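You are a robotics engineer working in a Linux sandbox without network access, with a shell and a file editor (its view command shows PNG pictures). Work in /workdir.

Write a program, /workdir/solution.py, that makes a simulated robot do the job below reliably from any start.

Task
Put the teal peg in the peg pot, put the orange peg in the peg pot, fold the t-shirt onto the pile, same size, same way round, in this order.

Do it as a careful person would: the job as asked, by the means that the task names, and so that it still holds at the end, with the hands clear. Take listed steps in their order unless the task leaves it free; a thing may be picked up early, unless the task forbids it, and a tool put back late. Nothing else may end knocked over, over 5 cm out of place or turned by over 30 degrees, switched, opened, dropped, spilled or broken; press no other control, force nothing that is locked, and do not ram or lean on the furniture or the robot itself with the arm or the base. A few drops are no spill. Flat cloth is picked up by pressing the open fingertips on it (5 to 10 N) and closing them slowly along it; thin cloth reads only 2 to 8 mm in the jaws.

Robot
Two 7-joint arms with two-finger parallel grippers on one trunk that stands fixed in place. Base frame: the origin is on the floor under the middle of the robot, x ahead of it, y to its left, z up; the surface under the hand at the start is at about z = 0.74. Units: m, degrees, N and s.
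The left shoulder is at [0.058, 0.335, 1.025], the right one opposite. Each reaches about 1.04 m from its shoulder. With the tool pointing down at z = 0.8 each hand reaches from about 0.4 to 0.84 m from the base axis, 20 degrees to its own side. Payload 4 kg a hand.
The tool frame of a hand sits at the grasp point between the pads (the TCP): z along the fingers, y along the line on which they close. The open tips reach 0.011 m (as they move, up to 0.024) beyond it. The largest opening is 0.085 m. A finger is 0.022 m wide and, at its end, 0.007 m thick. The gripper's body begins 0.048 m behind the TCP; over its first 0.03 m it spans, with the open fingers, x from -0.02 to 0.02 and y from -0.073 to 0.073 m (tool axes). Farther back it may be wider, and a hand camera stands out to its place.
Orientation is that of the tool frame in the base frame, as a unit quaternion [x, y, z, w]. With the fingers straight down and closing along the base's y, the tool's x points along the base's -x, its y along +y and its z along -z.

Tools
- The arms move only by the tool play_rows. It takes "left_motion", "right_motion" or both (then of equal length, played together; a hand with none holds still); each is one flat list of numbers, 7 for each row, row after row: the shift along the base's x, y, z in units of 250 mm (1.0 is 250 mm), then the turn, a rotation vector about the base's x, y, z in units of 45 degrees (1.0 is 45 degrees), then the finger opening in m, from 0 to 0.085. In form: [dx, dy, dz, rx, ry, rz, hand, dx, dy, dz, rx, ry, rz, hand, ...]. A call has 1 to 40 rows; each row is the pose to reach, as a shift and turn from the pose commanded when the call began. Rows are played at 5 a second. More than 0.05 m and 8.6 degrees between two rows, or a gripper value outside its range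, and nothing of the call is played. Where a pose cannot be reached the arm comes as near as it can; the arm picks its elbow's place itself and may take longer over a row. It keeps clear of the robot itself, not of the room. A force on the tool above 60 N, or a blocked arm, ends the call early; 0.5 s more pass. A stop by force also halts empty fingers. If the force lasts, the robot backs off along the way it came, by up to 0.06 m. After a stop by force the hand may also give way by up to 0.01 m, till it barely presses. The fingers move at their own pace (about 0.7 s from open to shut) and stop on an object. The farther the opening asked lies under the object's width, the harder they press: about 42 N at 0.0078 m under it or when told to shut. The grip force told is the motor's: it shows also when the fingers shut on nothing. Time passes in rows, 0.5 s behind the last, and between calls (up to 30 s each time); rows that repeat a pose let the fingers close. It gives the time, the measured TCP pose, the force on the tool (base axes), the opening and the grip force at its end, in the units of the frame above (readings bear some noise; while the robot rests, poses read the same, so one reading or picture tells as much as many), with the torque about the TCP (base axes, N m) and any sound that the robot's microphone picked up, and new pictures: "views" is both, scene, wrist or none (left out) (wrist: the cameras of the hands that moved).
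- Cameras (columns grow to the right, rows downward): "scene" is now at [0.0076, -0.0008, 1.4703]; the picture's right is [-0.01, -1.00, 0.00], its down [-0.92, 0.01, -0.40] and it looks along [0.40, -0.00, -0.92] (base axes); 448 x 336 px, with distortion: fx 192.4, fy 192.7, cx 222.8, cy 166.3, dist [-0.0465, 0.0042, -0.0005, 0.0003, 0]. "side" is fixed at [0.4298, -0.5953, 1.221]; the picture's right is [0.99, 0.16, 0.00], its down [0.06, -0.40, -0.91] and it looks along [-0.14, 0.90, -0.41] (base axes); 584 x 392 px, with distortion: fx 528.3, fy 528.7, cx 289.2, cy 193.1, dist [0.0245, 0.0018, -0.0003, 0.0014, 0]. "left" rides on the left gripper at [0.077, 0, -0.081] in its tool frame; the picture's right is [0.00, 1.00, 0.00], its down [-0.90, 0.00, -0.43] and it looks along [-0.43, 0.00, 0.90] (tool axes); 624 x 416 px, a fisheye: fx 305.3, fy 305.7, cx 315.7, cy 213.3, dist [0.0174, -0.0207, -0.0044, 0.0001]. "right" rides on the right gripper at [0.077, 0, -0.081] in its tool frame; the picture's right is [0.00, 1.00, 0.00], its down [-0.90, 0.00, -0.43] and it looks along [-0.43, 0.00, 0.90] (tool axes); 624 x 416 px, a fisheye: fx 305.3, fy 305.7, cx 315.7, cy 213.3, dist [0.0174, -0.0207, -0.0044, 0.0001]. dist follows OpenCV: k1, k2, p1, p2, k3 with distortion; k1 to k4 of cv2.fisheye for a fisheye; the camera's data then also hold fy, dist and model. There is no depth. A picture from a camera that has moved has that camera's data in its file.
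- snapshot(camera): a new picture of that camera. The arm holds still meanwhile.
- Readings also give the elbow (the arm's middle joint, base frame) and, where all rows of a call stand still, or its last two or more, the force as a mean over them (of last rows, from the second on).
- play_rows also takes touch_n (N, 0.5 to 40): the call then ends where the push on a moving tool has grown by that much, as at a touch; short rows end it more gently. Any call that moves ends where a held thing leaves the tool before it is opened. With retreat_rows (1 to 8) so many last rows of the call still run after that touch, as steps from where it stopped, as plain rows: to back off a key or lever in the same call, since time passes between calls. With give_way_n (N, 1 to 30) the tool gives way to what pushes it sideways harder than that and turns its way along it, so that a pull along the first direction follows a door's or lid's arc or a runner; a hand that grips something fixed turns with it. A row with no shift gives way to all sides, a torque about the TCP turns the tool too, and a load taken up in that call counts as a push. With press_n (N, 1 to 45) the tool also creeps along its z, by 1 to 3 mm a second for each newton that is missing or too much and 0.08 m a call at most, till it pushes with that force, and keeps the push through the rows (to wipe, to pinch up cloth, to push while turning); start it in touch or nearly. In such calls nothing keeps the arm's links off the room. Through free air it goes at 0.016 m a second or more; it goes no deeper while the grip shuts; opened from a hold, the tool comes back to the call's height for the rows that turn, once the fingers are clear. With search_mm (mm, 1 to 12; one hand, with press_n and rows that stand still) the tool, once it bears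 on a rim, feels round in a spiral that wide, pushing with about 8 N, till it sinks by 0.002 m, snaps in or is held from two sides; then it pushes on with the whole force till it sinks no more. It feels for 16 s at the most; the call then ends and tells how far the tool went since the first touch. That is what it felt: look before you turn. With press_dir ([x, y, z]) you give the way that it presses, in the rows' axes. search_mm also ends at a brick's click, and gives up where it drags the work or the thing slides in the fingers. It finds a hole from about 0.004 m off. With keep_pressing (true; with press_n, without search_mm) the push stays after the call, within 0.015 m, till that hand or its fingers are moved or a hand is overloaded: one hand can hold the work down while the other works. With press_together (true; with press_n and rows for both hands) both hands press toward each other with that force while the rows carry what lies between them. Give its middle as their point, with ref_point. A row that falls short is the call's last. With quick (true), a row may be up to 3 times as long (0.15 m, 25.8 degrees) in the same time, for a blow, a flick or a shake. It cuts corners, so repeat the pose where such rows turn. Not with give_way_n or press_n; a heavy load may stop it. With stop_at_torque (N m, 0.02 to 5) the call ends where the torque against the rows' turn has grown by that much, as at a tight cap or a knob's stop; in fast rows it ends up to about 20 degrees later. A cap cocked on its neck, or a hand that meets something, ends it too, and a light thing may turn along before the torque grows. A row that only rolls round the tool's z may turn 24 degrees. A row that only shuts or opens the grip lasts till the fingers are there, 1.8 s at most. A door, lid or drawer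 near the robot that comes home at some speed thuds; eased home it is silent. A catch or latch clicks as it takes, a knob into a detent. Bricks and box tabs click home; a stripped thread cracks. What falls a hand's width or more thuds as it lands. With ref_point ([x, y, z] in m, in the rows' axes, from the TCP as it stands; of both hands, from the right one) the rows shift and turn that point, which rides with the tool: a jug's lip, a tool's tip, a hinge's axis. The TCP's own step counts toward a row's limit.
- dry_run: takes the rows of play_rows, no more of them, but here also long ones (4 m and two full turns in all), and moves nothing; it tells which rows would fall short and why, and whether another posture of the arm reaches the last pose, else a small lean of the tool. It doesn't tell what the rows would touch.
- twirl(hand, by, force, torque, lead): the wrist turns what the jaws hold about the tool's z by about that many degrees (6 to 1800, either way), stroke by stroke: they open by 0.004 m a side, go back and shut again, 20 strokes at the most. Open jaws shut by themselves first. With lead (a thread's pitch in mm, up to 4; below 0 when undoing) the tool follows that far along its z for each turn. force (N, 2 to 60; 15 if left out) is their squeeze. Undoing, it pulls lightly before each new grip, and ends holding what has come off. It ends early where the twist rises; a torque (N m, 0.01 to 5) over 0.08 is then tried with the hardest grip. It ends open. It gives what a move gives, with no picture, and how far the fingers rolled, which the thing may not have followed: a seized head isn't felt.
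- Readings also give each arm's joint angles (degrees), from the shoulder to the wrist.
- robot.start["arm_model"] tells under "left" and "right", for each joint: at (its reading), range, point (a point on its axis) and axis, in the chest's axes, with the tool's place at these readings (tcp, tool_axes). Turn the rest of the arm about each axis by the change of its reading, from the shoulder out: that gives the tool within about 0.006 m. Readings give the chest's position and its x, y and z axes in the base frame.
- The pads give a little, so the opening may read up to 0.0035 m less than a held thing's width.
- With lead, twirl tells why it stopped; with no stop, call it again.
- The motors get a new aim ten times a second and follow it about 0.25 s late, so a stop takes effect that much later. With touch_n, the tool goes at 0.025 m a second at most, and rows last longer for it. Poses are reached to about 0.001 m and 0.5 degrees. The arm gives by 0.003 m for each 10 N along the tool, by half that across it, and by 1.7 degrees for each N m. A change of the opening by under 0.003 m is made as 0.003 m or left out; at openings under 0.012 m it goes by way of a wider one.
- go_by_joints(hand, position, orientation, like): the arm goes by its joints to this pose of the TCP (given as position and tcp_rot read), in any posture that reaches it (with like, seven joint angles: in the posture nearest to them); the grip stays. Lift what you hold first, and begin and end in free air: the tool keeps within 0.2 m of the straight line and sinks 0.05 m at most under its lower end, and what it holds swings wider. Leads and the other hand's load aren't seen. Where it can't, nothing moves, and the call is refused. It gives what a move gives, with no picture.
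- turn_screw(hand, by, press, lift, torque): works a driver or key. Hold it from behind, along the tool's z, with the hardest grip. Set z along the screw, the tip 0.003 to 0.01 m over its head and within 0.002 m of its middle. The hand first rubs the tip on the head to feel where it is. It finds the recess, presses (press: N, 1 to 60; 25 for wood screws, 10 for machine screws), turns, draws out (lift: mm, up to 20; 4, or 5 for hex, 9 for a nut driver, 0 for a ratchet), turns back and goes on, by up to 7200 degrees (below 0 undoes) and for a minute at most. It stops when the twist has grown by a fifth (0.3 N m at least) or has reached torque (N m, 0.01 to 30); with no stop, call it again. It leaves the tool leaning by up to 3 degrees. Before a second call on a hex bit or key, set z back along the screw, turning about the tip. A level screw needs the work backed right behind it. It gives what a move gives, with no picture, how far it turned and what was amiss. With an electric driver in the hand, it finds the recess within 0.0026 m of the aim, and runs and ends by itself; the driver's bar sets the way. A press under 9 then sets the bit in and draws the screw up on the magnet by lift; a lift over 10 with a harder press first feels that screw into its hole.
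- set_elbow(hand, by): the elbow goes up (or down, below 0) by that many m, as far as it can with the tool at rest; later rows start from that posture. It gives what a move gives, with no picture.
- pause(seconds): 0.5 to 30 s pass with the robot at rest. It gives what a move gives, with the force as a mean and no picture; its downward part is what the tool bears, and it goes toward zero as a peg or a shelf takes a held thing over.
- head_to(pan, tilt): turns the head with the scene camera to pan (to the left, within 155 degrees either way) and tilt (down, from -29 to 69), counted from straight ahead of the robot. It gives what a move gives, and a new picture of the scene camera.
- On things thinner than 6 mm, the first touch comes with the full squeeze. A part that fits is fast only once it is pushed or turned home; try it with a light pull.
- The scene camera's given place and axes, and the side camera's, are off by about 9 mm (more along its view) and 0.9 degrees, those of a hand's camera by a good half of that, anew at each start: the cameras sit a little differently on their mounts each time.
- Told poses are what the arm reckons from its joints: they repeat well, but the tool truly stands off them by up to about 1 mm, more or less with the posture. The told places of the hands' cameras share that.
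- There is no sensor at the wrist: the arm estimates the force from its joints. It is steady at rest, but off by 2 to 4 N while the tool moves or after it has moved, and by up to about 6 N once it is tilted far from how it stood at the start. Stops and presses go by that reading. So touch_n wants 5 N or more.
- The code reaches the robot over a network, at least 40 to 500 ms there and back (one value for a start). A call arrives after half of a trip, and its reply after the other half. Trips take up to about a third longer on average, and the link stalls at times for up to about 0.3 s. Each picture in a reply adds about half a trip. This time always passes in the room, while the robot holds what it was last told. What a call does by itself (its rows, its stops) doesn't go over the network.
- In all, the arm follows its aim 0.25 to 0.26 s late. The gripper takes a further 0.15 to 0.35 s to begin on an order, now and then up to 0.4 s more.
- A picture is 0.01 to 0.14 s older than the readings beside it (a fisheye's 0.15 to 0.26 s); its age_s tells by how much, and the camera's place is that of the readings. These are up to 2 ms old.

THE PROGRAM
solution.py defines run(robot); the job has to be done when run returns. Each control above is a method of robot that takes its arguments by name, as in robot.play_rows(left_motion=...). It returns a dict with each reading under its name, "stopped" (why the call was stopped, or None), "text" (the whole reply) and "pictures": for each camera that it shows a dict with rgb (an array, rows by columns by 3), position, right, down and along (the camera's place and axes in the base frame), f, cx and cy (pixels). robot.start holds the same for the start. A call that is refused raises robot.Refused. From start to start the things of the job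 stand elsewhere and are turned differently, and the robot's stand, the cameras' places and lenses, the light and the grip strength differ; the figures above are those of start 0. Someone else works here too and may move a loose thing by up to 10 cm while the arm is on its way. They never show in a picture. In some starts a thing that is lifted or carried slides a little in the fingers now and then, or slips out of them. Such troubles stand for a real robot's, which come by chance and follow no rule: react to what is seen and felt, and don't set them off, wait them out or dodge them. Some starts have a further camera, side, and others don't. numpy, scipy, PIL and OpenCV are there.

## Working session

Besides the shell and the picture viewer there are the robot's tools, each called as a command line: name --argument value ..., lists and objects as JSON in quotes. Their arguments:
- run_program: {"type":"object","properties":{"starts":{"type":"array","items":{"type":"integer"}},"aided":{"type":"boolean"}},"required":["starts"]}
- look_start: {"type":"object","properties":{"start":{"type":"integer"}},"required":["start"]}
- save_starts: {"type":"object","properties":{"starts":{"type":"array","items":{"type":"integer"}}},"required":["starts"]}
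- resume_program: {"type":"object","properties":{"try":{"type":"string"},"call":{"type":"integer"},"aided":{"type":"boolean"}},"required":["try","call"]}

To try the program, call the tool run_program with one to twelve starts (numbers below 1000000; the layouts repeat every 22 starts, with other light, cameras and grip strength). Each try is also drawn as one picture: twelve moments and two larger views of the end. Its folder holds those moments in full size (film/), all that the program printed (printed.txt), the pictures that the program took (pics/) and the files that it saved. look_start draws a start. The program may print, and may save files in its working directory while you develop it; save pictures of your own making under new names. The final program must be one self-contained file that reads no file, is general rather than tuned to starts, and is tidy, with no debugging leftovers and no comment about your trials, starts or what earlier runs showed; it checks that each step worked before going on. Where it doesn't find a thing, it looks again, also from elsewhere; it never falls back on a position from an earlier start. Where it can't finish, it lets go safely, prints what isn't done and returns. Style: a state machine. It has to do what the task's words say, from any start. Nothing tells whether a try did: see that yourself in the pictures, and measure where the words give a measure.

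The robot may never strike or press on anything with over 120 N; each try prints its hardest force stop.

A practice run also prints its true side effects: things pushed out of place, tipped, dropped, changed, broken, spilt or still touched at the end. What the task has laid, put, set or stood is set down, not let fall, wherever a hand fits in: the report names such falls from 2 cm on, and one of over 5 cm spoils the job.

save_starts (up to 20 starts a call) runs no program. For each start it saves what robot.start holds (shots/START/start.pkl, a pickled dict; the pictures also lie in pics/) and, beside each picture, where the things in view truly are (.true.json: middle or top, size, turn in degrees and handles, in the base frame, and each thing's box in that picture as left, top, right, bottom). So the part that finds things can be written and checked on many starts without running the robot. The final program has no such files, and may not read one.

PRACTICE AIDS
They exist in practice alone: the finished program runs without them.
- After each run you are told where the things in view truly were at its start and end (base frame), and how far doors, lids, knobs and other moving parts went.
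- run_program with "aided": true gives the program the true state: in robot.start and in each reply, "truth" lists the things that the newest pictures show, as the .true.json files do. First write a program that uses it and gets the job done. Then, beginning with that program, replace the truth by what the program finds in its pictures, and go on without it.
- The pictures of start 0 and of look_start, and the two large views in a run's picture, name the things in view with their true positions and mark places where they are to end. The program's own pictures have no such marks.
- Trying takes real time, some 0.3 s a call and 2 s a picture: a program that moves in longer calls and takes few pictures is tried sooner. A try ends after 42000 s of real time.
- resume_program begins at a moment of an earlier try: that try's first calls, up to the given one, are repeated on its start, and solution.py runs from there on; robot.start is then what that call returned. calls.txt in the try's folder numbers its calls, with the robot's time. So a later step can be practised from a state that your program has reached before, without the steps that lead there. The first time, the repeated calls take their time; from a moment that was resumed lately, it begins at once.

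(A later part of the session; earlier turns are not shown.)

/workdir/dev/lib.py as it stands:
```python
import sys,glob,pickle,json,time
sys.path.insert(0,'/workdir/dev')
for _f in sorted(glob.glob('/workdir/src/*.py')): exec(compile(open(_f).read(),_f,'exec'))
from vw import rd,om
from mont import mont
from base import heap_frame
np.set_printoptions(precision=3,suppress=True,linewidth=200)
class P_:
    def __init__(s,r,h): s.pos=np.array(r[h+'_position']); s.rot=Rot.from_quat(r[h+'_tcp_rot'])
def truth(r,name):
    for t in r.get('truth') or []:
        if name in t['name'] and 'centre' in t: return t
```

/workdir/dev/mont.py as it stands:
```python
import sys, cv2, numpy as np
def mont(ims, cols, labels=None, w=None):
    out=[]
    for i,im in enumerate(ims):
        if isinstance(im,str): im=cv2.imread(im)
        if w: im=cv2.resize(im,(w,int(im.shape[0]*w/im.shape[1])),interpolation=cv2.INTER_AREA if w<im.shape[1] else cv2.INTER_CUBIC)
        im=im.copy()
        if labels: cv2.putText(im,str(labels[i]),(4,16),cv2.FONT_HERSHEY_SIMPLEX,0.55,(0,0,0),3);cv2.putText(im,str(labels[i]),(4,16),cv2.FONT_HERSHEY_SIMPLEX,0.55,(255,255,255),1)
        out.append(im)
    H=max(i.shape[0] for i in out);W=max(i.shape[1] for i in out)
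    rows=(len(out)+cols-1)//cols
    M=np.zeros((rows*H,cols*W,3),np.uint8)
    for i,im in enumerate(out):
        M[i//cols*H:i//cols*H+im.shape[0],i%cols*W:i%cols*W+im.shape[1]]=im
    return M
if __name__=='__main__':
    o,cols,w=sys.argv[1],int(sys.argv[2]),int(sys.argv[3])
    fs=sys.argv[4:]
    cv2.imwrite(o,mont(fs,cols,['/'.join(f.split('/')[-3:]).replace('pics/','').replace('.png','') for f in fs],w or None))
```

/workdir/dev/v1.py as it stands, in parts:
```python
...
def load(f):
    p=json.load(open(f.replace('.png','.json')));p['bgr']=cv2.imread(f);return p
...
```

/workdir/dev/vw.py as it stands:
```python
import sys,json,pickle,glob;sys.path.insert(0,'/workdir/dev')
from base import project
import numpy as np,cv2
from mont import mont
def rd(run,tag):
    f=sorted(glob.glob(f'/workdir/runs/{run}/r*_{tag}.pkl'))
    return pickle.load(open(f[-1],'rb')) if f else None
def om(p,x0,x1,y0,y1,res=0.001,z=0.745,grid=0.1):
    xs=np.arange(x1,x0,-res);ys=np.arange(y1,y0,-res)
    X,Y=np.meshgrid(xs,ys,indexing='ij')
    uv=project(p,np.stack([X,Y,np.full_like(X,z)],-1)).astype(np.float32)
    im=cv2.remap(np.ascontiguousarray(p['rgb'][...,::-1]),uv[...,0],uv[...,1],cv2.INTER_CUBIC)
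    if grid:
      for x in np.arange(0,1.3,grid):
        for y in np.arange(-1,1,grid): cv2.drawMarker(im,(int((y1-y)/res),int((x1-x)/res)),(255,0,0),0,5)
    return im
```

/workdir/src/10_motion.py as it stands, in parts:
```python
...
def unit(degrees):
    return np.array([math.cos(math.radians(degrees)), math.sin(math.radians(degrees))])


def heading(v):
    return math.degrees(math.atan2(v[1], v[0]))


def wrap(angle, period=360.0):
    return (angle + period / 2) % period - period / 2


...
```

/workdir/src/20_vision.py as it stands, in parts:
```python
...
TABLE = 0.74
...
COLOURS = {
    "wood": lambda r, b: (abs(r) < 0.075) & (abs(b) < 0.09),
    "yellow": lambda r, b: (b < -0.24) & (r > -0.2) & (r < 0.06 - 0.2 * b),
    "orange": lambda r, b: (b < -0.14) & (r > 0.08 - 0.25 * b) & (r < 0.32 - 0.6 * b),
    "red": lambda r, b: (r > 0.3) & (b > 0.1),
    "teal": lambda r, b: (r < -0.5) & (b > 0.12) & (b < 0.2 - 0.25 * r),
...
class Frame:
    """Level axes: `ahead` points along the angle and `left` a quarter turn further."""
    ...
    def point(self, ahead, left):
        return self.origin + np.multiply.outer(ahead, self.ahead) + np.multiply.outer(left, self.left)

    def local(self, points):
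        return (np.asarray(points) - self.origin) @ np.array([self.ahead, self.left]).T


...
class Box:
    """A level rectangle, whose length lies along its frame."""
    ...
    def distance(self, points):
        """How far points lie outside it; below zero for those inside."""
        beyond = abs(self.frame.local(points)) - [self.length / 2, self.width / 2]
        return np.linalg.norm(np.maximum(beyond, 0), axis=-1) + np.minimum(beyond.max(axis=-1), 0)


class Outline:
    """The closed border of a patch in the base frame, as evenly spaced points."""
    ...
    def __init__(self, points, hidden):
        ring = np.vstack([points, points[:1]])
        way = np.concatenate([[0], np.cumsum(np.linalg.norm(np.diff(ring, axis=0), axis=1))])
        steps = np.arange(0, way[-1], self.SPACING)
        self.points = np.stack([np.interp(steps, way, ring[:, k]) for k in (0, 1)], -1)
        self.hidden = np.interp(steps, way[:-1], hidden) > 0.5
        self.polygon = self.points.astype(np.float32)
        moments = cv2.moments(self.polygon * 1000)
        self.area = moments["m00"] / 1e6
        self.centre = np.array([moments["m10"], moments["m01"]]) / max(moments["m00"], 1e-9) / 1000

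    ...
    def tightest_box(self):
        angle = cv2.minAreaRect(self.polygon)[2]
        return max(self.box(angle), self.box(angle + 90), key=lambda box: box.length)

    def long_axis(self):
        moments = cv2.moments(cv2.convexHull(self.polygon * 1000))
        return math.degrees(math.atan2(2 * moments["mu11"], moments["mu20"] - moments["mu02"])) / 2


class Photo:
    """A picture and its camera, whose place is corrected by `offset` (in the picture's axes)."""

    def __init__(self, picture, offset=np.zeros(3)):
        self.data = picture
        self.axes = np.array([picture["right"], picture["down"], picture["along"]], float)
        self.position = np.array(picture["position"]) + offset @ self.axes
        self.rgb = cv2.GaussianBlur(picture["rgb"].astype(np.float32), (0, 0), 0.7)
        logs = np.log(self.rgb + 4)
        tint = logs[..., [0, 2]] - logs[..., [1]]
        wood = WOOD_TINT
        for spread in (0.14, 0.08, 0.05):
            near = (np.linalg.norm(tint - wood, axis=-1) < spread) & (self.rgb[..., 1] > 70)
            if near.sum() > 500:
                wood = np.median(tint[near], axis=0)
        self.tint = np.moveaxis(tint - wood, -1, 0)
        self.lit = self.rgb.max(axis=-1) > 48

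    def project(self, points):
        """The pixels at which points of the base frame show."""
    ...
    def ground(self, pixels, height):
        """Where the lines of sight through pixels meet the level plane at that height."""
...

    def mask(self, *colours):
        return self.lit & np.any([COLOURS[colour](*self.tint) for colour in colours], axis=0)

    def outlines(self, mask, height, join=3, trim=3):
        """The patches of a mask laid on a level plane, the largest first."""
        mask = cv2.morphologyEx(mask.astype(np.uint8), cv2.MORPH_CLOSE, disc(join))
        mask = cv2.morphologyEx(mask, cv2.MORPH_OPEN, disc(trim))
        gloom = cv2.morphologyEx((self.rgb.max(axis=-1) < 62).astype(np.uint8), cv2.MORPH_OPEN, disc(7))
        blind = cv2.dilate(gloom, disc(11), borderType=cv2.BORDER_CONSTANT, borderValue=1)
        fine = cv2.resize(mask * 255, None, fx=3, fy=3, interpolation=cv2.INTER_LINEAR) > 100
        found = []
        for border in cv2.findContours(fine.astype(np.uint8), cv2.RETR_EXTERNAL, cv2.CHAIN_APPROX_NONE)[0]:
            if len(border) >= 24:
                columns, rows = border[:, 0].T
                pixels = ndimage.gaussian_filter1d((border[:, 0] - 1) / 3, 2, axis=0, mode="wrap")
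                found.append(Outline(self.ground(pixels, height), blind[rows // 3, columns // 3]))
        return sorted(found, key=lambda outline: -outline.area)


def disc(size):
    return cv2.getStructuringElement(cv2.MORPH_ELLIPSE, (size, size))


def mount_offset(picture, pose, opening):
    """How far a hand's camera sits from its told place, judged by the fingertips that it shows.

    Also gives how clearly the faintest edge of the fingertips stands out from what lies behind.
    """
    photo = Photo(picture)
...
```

View /workdir/tmp/a.png

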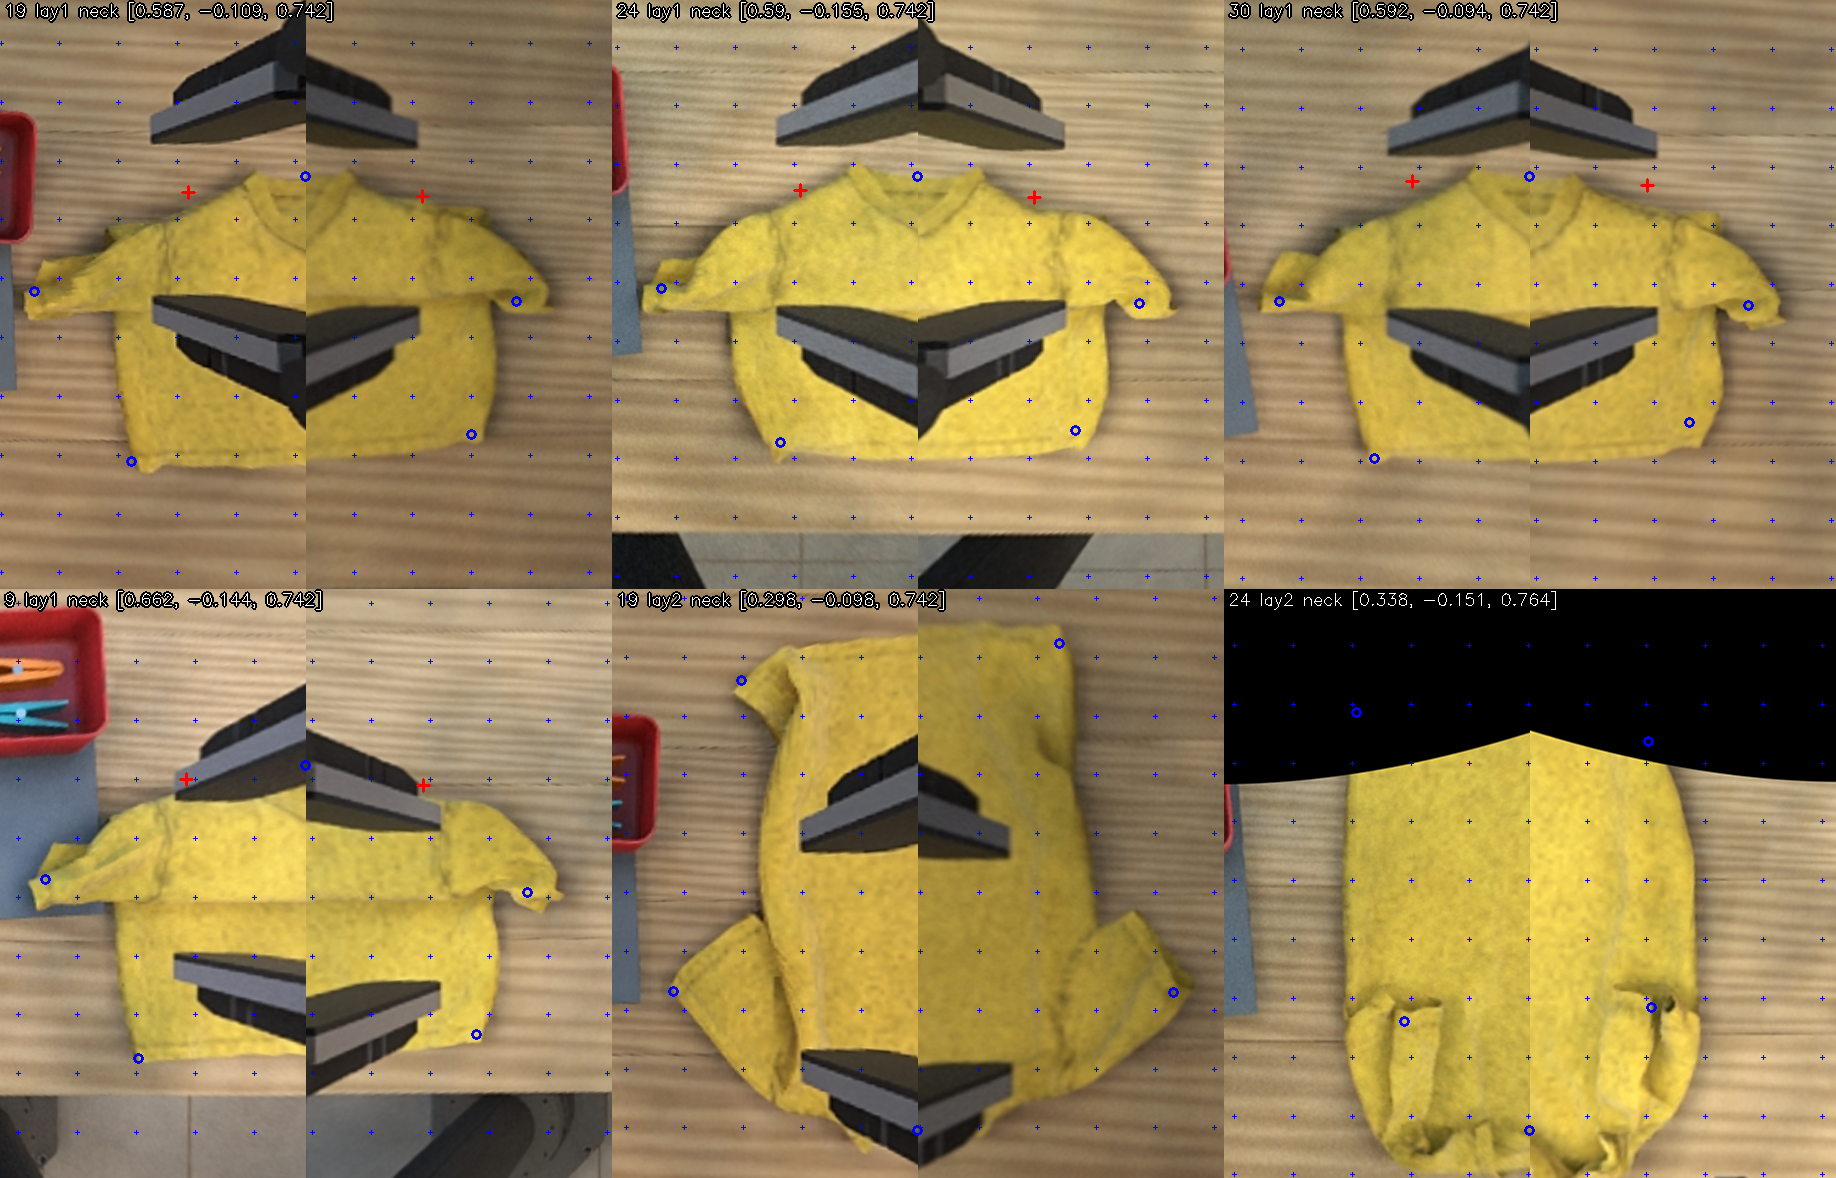

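```bash
cd /workdir && python3 - <<'E'
import re
s=open('src/20_vision.py').read()
a=s.index("    def mask(self, *colours):");b=s.index("def disc(size):")
s=s[:a]+'''    def mask(self, *colours):
        return self.lit & np.any([COLOURS[colour](*self.tint) for colour in colours], axis=0)

    def outlines(self, colour, height, join=3, trim=1):
        """The patches of a colour, laid on the level plane at that height; the largest first."""
        mask = cv2.morphologyEx((self.mask(colour) & self.clear).astype(np.uint8), cv2.MORPH_CLOSE, disc(join))
        mask = cv2.morphologyEx(mask, cv2.MORPH_OPEN, disc(trim))
        return trace(mask, self.clear, lambda pixels: self.ground(pixels, height))

    def sample(self, layer, points):
        pixels = self.project(points).astype(np.float32)
        return cv2.remap(layer.astype(np.float32), pixels[..., 0], pixels[..., 1], cv2.INTER_LINEAR) > 0.5


def trace(mask, clear, to_ground):
    """The outlines of a mask's patches; where they border on what isn't clear, they are hidden."""
    blind = cv2.dilate((~clear).astype(np.uint8), disc(5), borderType=cv2.BORDER_CONSTANT, borderValue=1)
    fine = cv2.resize(mask.astype(np.uint8) * 255, None, fx=3, fy=3, interpolation=cv2.INTER_LINEAR) > 100
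    found = []
    for border in cv2.findContours(fine.astype(np.uint8), cv2.RETR_EXTERNAL, cv2.CHAIN_APPROX_NONE)[0]:
        if len(border) >= 16:
            columns, rows = border[:, 0].T
            cells = ndimage.gaussian_filter1d((border[:, 0] - 1) / 3, 2, axis=0, mode="wrap")
            found.append(Outline(to_ground(cells), blind[rows // 3, columns // 3]))
    return sorted(found, key=lambda outline: -outline.area)


'''+s[b:]
s=s.replace('''    """A picture and its camera, whose place is corrected by `offset` (in the picture's axes)."""

    def __init__(self, picture, offset=np.zeros(3)):''','''    """A picture and its camera.

    offset corrects the camera's place, in the picture's axes. From the row that
    shows the point `fingertips` downward, a hand's picture counts as hidden.
    """

    def __init__(self, picture, offset=np.zeros(3), fingertips=None):''')
s=s.replace('''        self.lit = self.rgb.max(axis=-1) > 48
''','''        self.lit = self.rgb.max(axis=-1) > 40
        rows, columns = np.indices(self.lit.shape)
        self.clear = np.ones_like(self.lit)
        if fingertips is not None:
            self.clear = ((np.hypot(columns - picture["cx"], rows - picture["cy"]) < 1.03 * picture["f"])
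                          & (rows < self.project(fingertips)[1] - 5))
''')
s=s.replace("steps = np.arange(0, way[-1], self.SPACING)","steps = np.linspace(0, way[-1], max(8, int(way[-1] / self.SPACING)), endpoint=False)")
open('src/20_vision.py','w').write(s)
E
cat > src/30_things.py <<'E'


# ---------------------------------------------------------------- the things on the table

PEG_LENGTH, PEG_WIDTH, PEG_MIDDLE = 0.076, 0.022, TABLE + 0.013
POT_FLOOR, POT_RIM = TABLE + 0.010, TABLE + 0.046
PILE_SIDE, PILE_TOP = TABLE + 0.042, TABLE + 0.051
PILE_ROUNDING = 0.011


def find_table(photo):
    """The table's top; its frame looks from the front edge to the back."""
    patches = photo.outlines("wood", TABLE, join=3, trim=7)
    if not patches or patches[0].area < 0.25:
        return None
    hull = cv2.convexHull(patches[0].polygon)[:, 0].astype(float)
    ring = cv2.approxPolyDP(hull.astype(np.float32), 0.012, True)[:, 0].astype(float)
    sides = [(a, b) for a, b in zip(ring, np.roll(ring, -1, axis=0))
             if unit(heading(b - a) + 90) @ a > 0]
    if not sides:
        return None
    a, b = max(sides, key=lambda side: np.linalg.norm(side[1] - side[0]))
    return patches[0].box(heading(b - a) + 90)


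def on_table(outlines, table):
    return [outline for outline in outlines if table.distance(outline.centre) < 0]


def spot(photo, colour, height, table, least_area):
    """The largest patch of that colour on the table."""
    patches = on_table(photo.outlines(colour, height), table)
    return patches[0] if patches and patches[0].area > least_area else None


def find_peg(photo, colour, table):
    for outline in on_table(photo.outlines(colour, PEG_MIDDLE, join=7, trim=2), table):
        box = outline.box(outline.long_axis())
        if not outline.hidden.any() and abs(box.length - PEG_LENGTH) < 0.016 and 0.012 < box.width < 0.04:
            return box
    return None


def find_pot(photo, table):
    outline = spot(photo, "red", POT_RIM, table, 0.004)
    return outline.tightest_box() if outline and not outline.hidden.any() else None


def find_pile(photo, table):
    """The pile's top shirt; its frame looks toward the collar, which lies away from the print."""
    outline = spot(photo, "blue", PILE_SIDE, table, 0.02)
    if outline is None or outline.hidden.any():
        return None
    box = outline.tightest_box()
    prints = [patch for patch in photo.outlines("red", PILE_TOP) if box.distance(patch.centre) < -0.02]
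    if not prints:
        return None
    turn = 180 if box.frame.local(prints[0].centre)[0] > 0 else 0
    return Box(Frame(box.centre, wrap(box.frame.angle + turn)), box.length + PILE_ROUNDING, box.width + PILE_ROUNDING)
E
cat > tmp/sv.py <<'E'
exec(open('/workdir/dev/lib.py').read())
ims=[];L=[]
for n in range(40):
    s=pickle.load(open(f'/workdir/shots/{n}/start.pkl','rb'));p=s['pictures']['scene'];ph=Photo(p)
    T={t['name']:t for m in (n%22,n%22+22) for f in glob.glob(f'/workdir/shots/{m}/pics/*.true.json') for t in json.load(open(f))['things'] if 'centre' in t}
    tb=find_table(ph);out=[]
    im=om(p,0.05,1.3,-0.9,0.8,res=0.0062,z=0.74,grid=0);px=lambda q:np.stack([(0.8-q[...,1])/.0062,(1.3-q[...,0])/.0062],-1).astype(np.int32)
    cv2.polylines(im,[px(tb.frame.point(np.array([1,1,-1,-1])*tb.length/2,np.array([1,-1,-1,1])*tb.width/2))],True,(0,0,255))
    for col,name,z,ar in(('teal','teal peg',PEG_MIDDLE,5e-5),('orange','orange peg',PEG_MIDDLE,5e-5),('red','peg pot',.77,.004),('yellow','yellow t-shirt',.76,.01),('blue','folded blue t-shirt',.78,.01)):
        o=spot(ph,col,z,tb,ar)
        if o is None: out.append(col+' NONE');continue
        cv2.polylines(im,[px(o.points)],True,(255,255,255))
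        out.append(f"{col[0]} {o.area*1e4:.0f} "+(f"{np.linalg.norm(o.centre-T[name]['centre'][:2])*1000:.0f}" if name in T else '-'))
    pl=find_pile(ph,tb)
    print(n,f'{tb.frame.angle:.0f} {tb.length:.2f} {tb.width:.2f} |',' | '.join(out),pl and round(pl.frame.angle))
    ims.append(im);L.append(n)
cv2.imwrite('/workdir/tmp/a.png',mont(ims,7,L))
E
python3 tmp/sv.py
```

```text
0 -0 0.85 1.25 | t 7 539 | o 9 26 | r 160 34 | y 274 25 | b 360 - 21
1 -2 0.84 1.24 | t 11 19 | o 18 15 | r 155 13 | y 285 16 | b 361 8 0
2 -2 0.84 1.24 | t 9 21 | o 10 18 | r 150 19 | y 277 20 | b 339 - -21
3 1 0.82 1.23 | t 14 22 | o 8 22 | r 144 21 | y 271 22 | b 323 25 2
4 -2 0.86 1.23 | t 10 660 | o 10 10 | r 150 13 | y 281 10 | b 349 - 21
5 0 0.85 1.24 | t 11 31 | o 14 39 | r 149 28 | y 282 28 | b 382 - 16
6 -1 0.79 1.21 | t 6 17 | o 14 13 | r 142 10 | y 265 18 | b 328 33 -21
7 -1 0.83 1.24 | t 14 11 | o 14 5 | r 149 11 | y 277 15 | b 348 12 -26
8 -1 0.83 1.23 | t 11 15 | o 10 16 | r 148 16 | y 270 19 | b 343 - -12
9 -1 0.84 1.23 | t 15 12 | o 5 22 | r 144 11 | y 290 5 | b 352 - 10
10 0 0.79 1.20 | t 13 28 | o 4 33 | r 139 37 | y 269 33 | b 335 33 28
11 1 0.82 1.25 | t 6 658 | o 12 28 | r 138 21 | y 281 18 | b 362 - -23
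12 -2 0.83 1.23 | t 7 14 | o 13 9 | r 144 10 | y 291 14 | b 336 - None
13 1 0.79 1.20 | t 11 6 | o 14 10 | r 141 14 | y 266 14 | b 332 - 11
14 46 0.83 1.15 | t 10 23 | o 12 22 | r 142 22 | y 297 27 | b 104 - None
15 2 0.84 1.22 | t 13 16 | o 11 13 | r 137 11 | y 273 22 | b 331 - None
16 1 0.86 1.26 | t 7 563 | o 10 2 | r 152 9 | y 296 3 | b 375 - 2
17 -3 0.83 1.22 | t 13 9 | o 4 5 | r 149 8 | y 282 12 | b 325 - 18
18 -0 0.82 1.24 | t 15 7 | o 6 13 | r 128 5 | y 281 12 | b 351 - -11
19 -1 0.79 1.20 | t 11 21 | o 9 19 | r 137 24 | y 254 38 | b 319 - -15
20 1 0.85 1.25 | t 18 8 | o 16 6 | r 150 5 | y 291 4 | b 353 9 -15
21 -1 0.88 1.30 | t 17 29 | o 22 38 | r 191 - | y 297 34 | b 383 17 30
22 -0 0.81 1.21 | t 7 13 | o 10 5 | r 143 14 | y 269 19 | b 331 - 22
23 -1 0.80 1.21 | t 10 4 | o 18 15 | r 137 17 | y 261 20 | b 342 23 1
24 1 0.86 1.27 | t 11 11 | o 13 10 | r 159 18 | y 294 11 | b 365 - -20
25 1 0.84 1.26 | t 14 14 | o 10 19 | r 150 17 | y 278 10 | b 367 26 2
26 -4 0.90 1.26 | t 8 14 | o 4 17 | r 145 12 | y 286 12 | b 344 - 20
27 -1 0.81 1.21 | t 10 10 | o 13 3 | r 139 12 | y 265 17 | b 329 - 17
28 0 0.81 1.22 | t 7 37 | o 14 29 | r 145 30 | y 279 29 | b 348 31 -19
29 -1 0.89 1.27 | t 13 25 | o 15 25 | r 161 29 | y 296 23 | b 375 27 -27
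30 2 0.83 1.24 | t 15 5 | o 10 8 | r 149 12 | y 275 14 | b 358 - -13
31 -0 0.85 1.23 | t 16 23 | o 12 24 | r 150 20 | y 303 22 | b 363 - 10
32 2 0.85 1.23 | t 13 18 | o 1 23 | r 131 15 | y 290 25 | b 349 15 28
33 0 0.81 1.23 | t 8 11 | o 16 12 | r 149 7 | y 272 16 | b 344 - -23
34 1 0.87 1.27 | t 9 697 | o 17 23 | r 140 26 | y 313 27 | b 386 - 8
35 2 0.83 1.22 | t 12 24 | o 14 28 | r 142 32 | y 270 31 | b 342 - 11
36 45 0.81 1.19 | t 9 27 | o 5 49 | r 127 31 | y 294 25 | blue NONE None
37 1 0.86 1.26 | t 15 11 | o 11 12 | r 155 15 | y 294 8 | b 367 - 29
38 -1 0.85 1.25 | t 5 529 | o 7 25 | r 148 33 | y 292 29 | b 357 - 2
39 -0 0.83 1.24 | t 15 11 | o 6 15 | r 152 11 | y 292 12 | b 325 - 19
```

View /workdir/tmp/a.png

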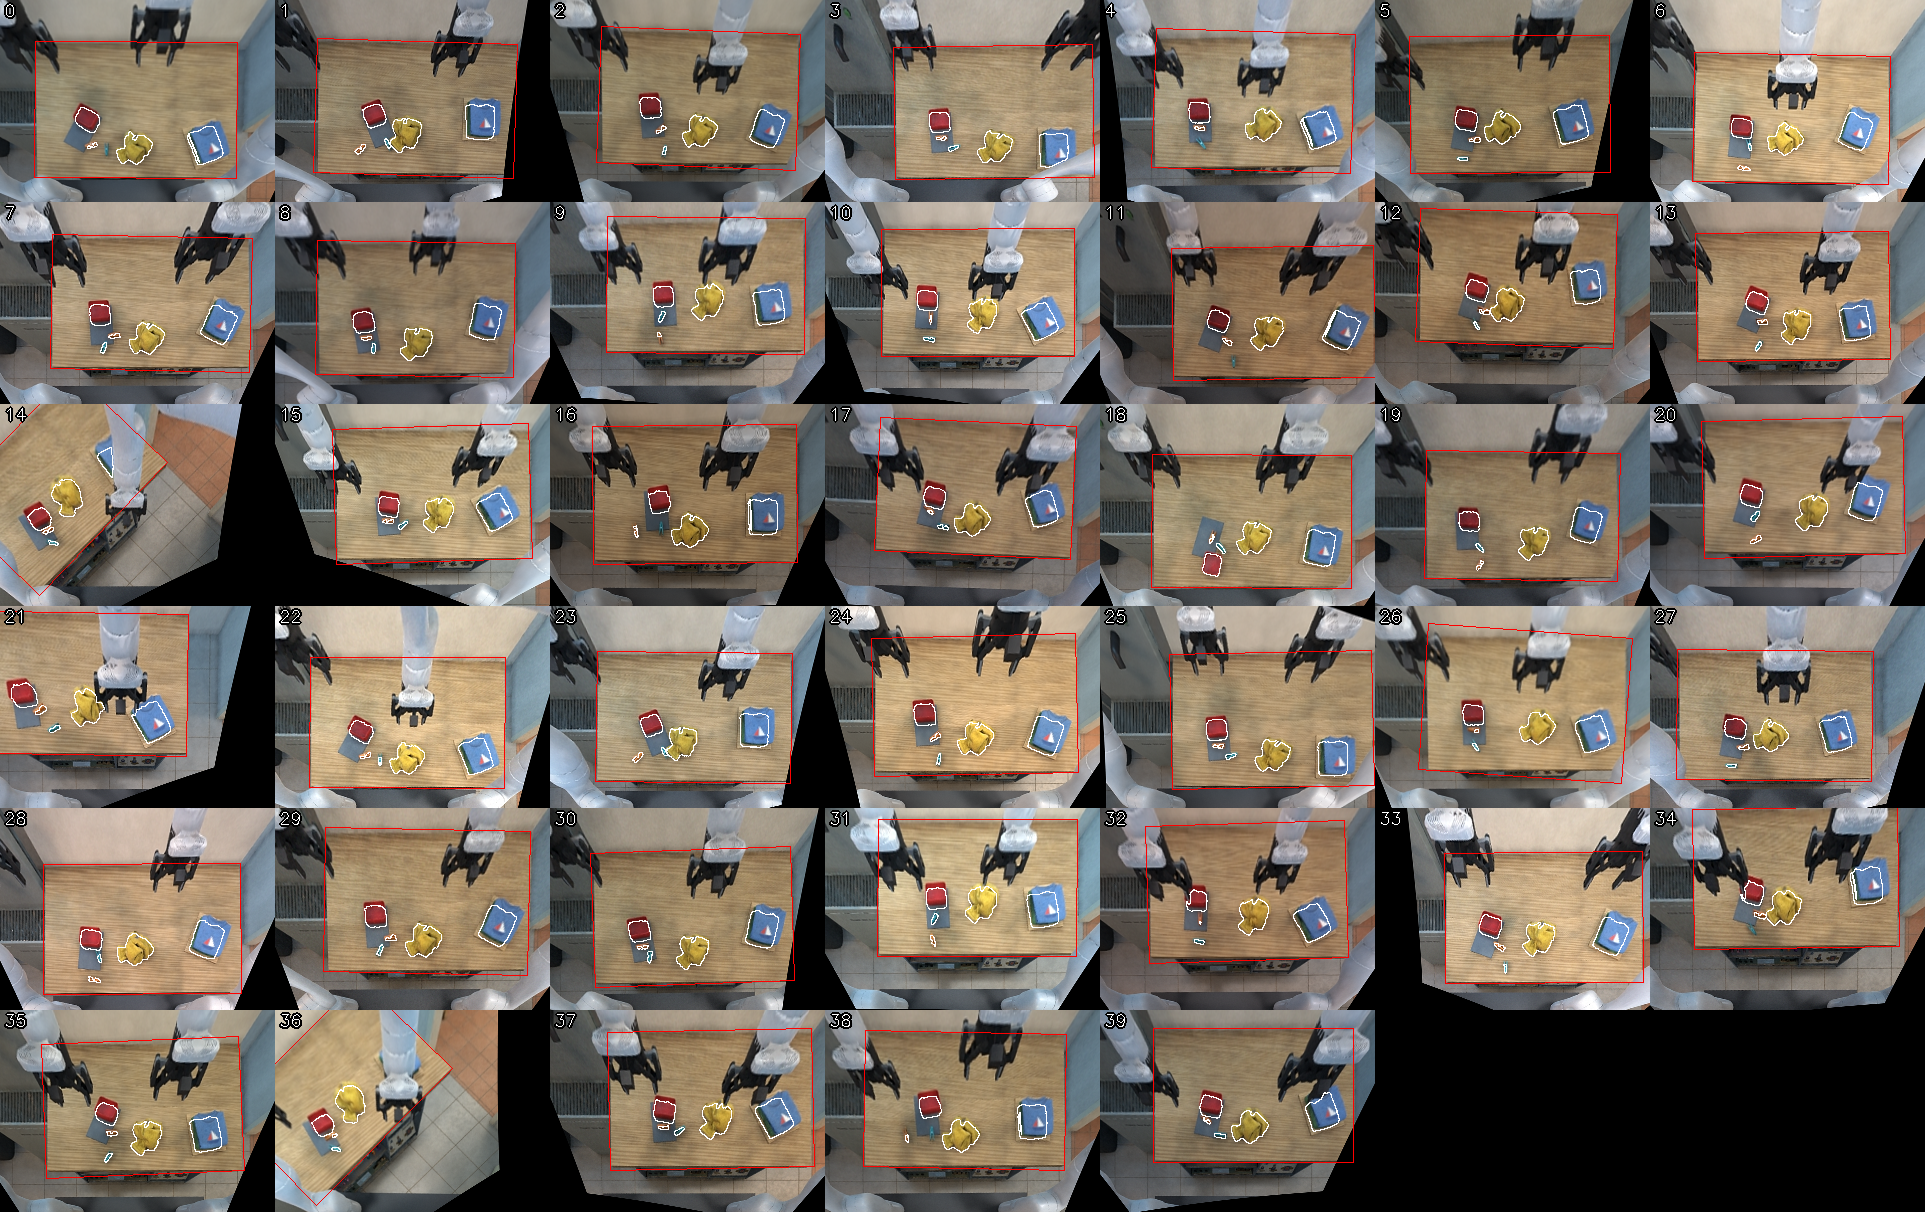

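```bash
cd /workdir; ls; ls src runs | head -80; wc -l src/*.py *.py; cat src/00_head.py src/10_motion.py
```

```text
dev
pics
runs
shots
solution.py
src
start0
tmp
runs:
002_start1
004_start2
005_start2
005_start4
005_start6
005_start7
006_start0
006_start13
006_start19
006_start2
006_start24
006_start28
006_start29
006_start30
006_start6
006_start7
006_start8
006_start9

src:
00_head.py
10_motion.py
20_vision.py
30_things.py
    9 src/00_head.py
  163 src/10_motion.py
  206 src/20_vision.py
   59 src/30_things.py
  278 solution.py
  715 total
import math
from dataclasses import dataclass, replace

import cv2
import numpy as np
from scipy import ndimage, optimize
from scipy.spatial.transform import Rotation as Rot


# ---------------------------------------------------------------- motion

HANDS = ("left", "right")
SIDE = {"left": 1.0, "right": -1.0}
UPPER_ARM, FOREARM, HAND_LENGTH = 0.4207, 0.3144, 0.3095
WRIST_REACH = 0.712
OPEN = 0.085
UP = np.array([0.0, 0.0, 1.0])


def unit(degrees):
    return np.array([math.cos(math.radians(degrees)), math.sin(math.radians(degrees))])


def heading(v):
    return math.degrees(math.atan2(v[1], v[0]))


def wrap(angle, period=360.0):
    return (angle + period / 2) % period - period / 2


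def at(xy, z):
    return np.array([xy[0], xy[1], z], float)


def tip_reach(opening):
    """How far the fingertips stand out beyond the TCP; the fingers swing on links."""
    return math.sqrt(0.0575 ** 2 - (opening / 2 - 0.0055) ** 2) - 0.033


@dataclass(frozen=True, eq=False)
class Pose:
    """A tool pose. The fingers point down, then lean by |lean| degrees toward `lean`.

    yaw turns the tool about the vertical: the camera sits toward yaw + 180 degrees
    and the jaws close along yaw + 90 degrees. It is not wrapped, as the wrist isn't endless.
    """
    pos: np.ndarray
    yaw: float
    lean: np.ndarray
    grip: float

    @property
    def rot(self):
        tilt = Rot.from_rotvec([self.lean[1], -self.lean[0], 0.0], degrees=True)
        return tilt * Rot.from_euler("z", self.yaw, degrees=True) * Rot.from_quat([0, 1, 0, 0])

    @property
    def fingers(self):
        return self.rot.apply(UP)

    def but(self, **changes):
        return replace(self, **changes)

    def moved(self, shift):
        return replace(self, pos=self.pos + shift)

    def toward(self, other, t):
        return Pose(self.pos + (other.pos - self.pos) * t, self.yaw + (other.yaw - self.yaw) * t,
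                    self.lean + (other.lean - self.lean) * t, self.grip + (other.grip - self.grip) * t)


class Arms:
    """Moves the hands through poses and keeps track of what they were told."""

    def __init__(self, robot):
        self.robot = robot
        self.reading = robot.start
        chest = np.array(robot.start["chest position"])
        self.shoulder, self.pose = {}, {}
        for hand in HANDS:
            model = robot.start["arm_model"][hand]
            self.shoulder[hand] = chest + model["point"][1]
            pos = np.array(self.reading[hand + "_position"])
            roll = self.reading[hand + "_joint angles"][6]
            sense = math.copysign(1.0, np.dot(model["axis"][6], np.array(model["tool_axes"])[2]))
            yaw = heading(pos - self.shoulder[hand]) + 180 - sense * roll
            self.pose[hand] = Pose(pos, yaw, np.zeros(2), min(OPEN, self.reading[hand + "_gripper_width"]))
            self.adopt(hand)

    def measured(self, hand):
        rot = Rot.from_quat(self.reading[hand + "_tcp_rot"])
        fingers = rot.apply(UP)
        lean = unit(heading(fingers)) * math.degrees(math.acos(np.clip(-fingers[2], -1, 1)))
        upright = Rot.from_rotvec([-lean[1], lean[0], 0.0], degrees=True) * rot
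        told = self.pose[hand]
        yaw = told.yaw + wrap(heading(upright.apply([-1, 0, 0])) - told.yaw)
        return Pose(np.array(self.reading[hand + "_position"]), yaw, lean, told.grip)

    def adopt(self, hand):
        self.pose[hand] = self.measured(hand)

    def width(self, hand):
        return self.reading[hand + "_gripper_width"]

    def force(self, hand):
        return np.array(self.reading[hand + "_wrist_force"])

    def bearing(self, hand, pos):
        return heading(np.asarray(pos)[:2] - self.shoulder[hand][:2])

    def reaches(self, hand, pose):
        """Whether the wrist is within the arm's span and need not bend past its stop."""
        wrist = pose.pos - HAND_LENGTH * pose.fingers - self.shoulder[hand]
        span = np.linalg.norm(wrist)
        if not 0.27 < span <= WRIST_REACH:
            return False
        crook = math.acos((FOREARM ** 2 + span ** 2 - UPPER_ARM ** 2) / (2 * FOREARM * span))
        slope = math.asin(wrist[2] / span) - crook
        forearm = at(unit(heading(wrist)) * math.cos(slope), math.sin(slope))
        return forearm @ pose.fingers > math.cos(math.radians(100))

    def in_air(self, hand, pos, yaw, grip, lean=(0.0, 0.0)):
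        """The pose at pos, leaning away from the shoulder as far as the reach asks."""
        out = unit(self.bearing(hand, pos))
        for extra in range(0, 90, 2):
            pose = Pose(np.array(pos, float), yaw, np.array(lean, float) + out * extra, grip)
            if self.reaches(hand, pose):
                return pose
        return pose.but(lean=np.array(lean, float) + out * 70)

    def rows_between(self, a, b, step):
        turn = np.linalg.norm(b.lean - a.lean)
        spin = abs(b.yaw - a.yaw)
        shift = np.linalg.norm(b.pos - a.pos)
        if shift < 1e-6 and turn < 1e-6:
            return max(1, math.ceil(spin / 22))
        return max(1, math.ceil(shift / step), math.ceil((turn + spin) / 8.2))

    def move(self, *stations, step=0.045, **options):
        """Goes through stations ({hand: Pose}, optionally with "step" or "rows") in one go."""
        hands = [h for h in HANDS if any(h in s for s in stations)]
        now = {h: self.pose[h] for h in hands}
        path = []
        for station in stations:
            goal = {h: station.get(h, now[h]) for h in hands}
            count = max([self.rows_between(now[h], goal[h], station.get("step", step)) for h in hands]
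                        + [station.get("rows", 1)])
            path += [{h: now[h].toward(goal[h], k / count) for h in hands} for k in range(1, count + 1)]
            now = goal
        views = options.pop("views", None)
        while path:
            part, path = path[:40], path[40:]
            self.play(part, **options, **({"views": views} if views and not path else {}))
            if self.reading["stopped"]:
                break
        return self.reading

    def play(self, path, **options):
        for hand in path[0]:
            origin, rows = self.pose[hand], []
            back = origin.rot.inv()
            for station in path:
                pose = station[hand]
                rows += [*((pose.pos - origin.pos) / 0.25), *((pose.rot * back).as_rotvec(degrees=True) / 45),
                         min(max(pose.grip, 0.0), OPEN)]
            options[hand + "_motion"] = [round(float(v), 6) for v in rows]
        self.reading = self.robot.play_rows(**options)
        for hand, pose in path[-1].items():
            self.pose[hand] = pose
            if self.reading["stopped"] or "press_n" in options or hand + " hand out of reach" in self.reading["text"]:
                self.adopt(hand)
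```

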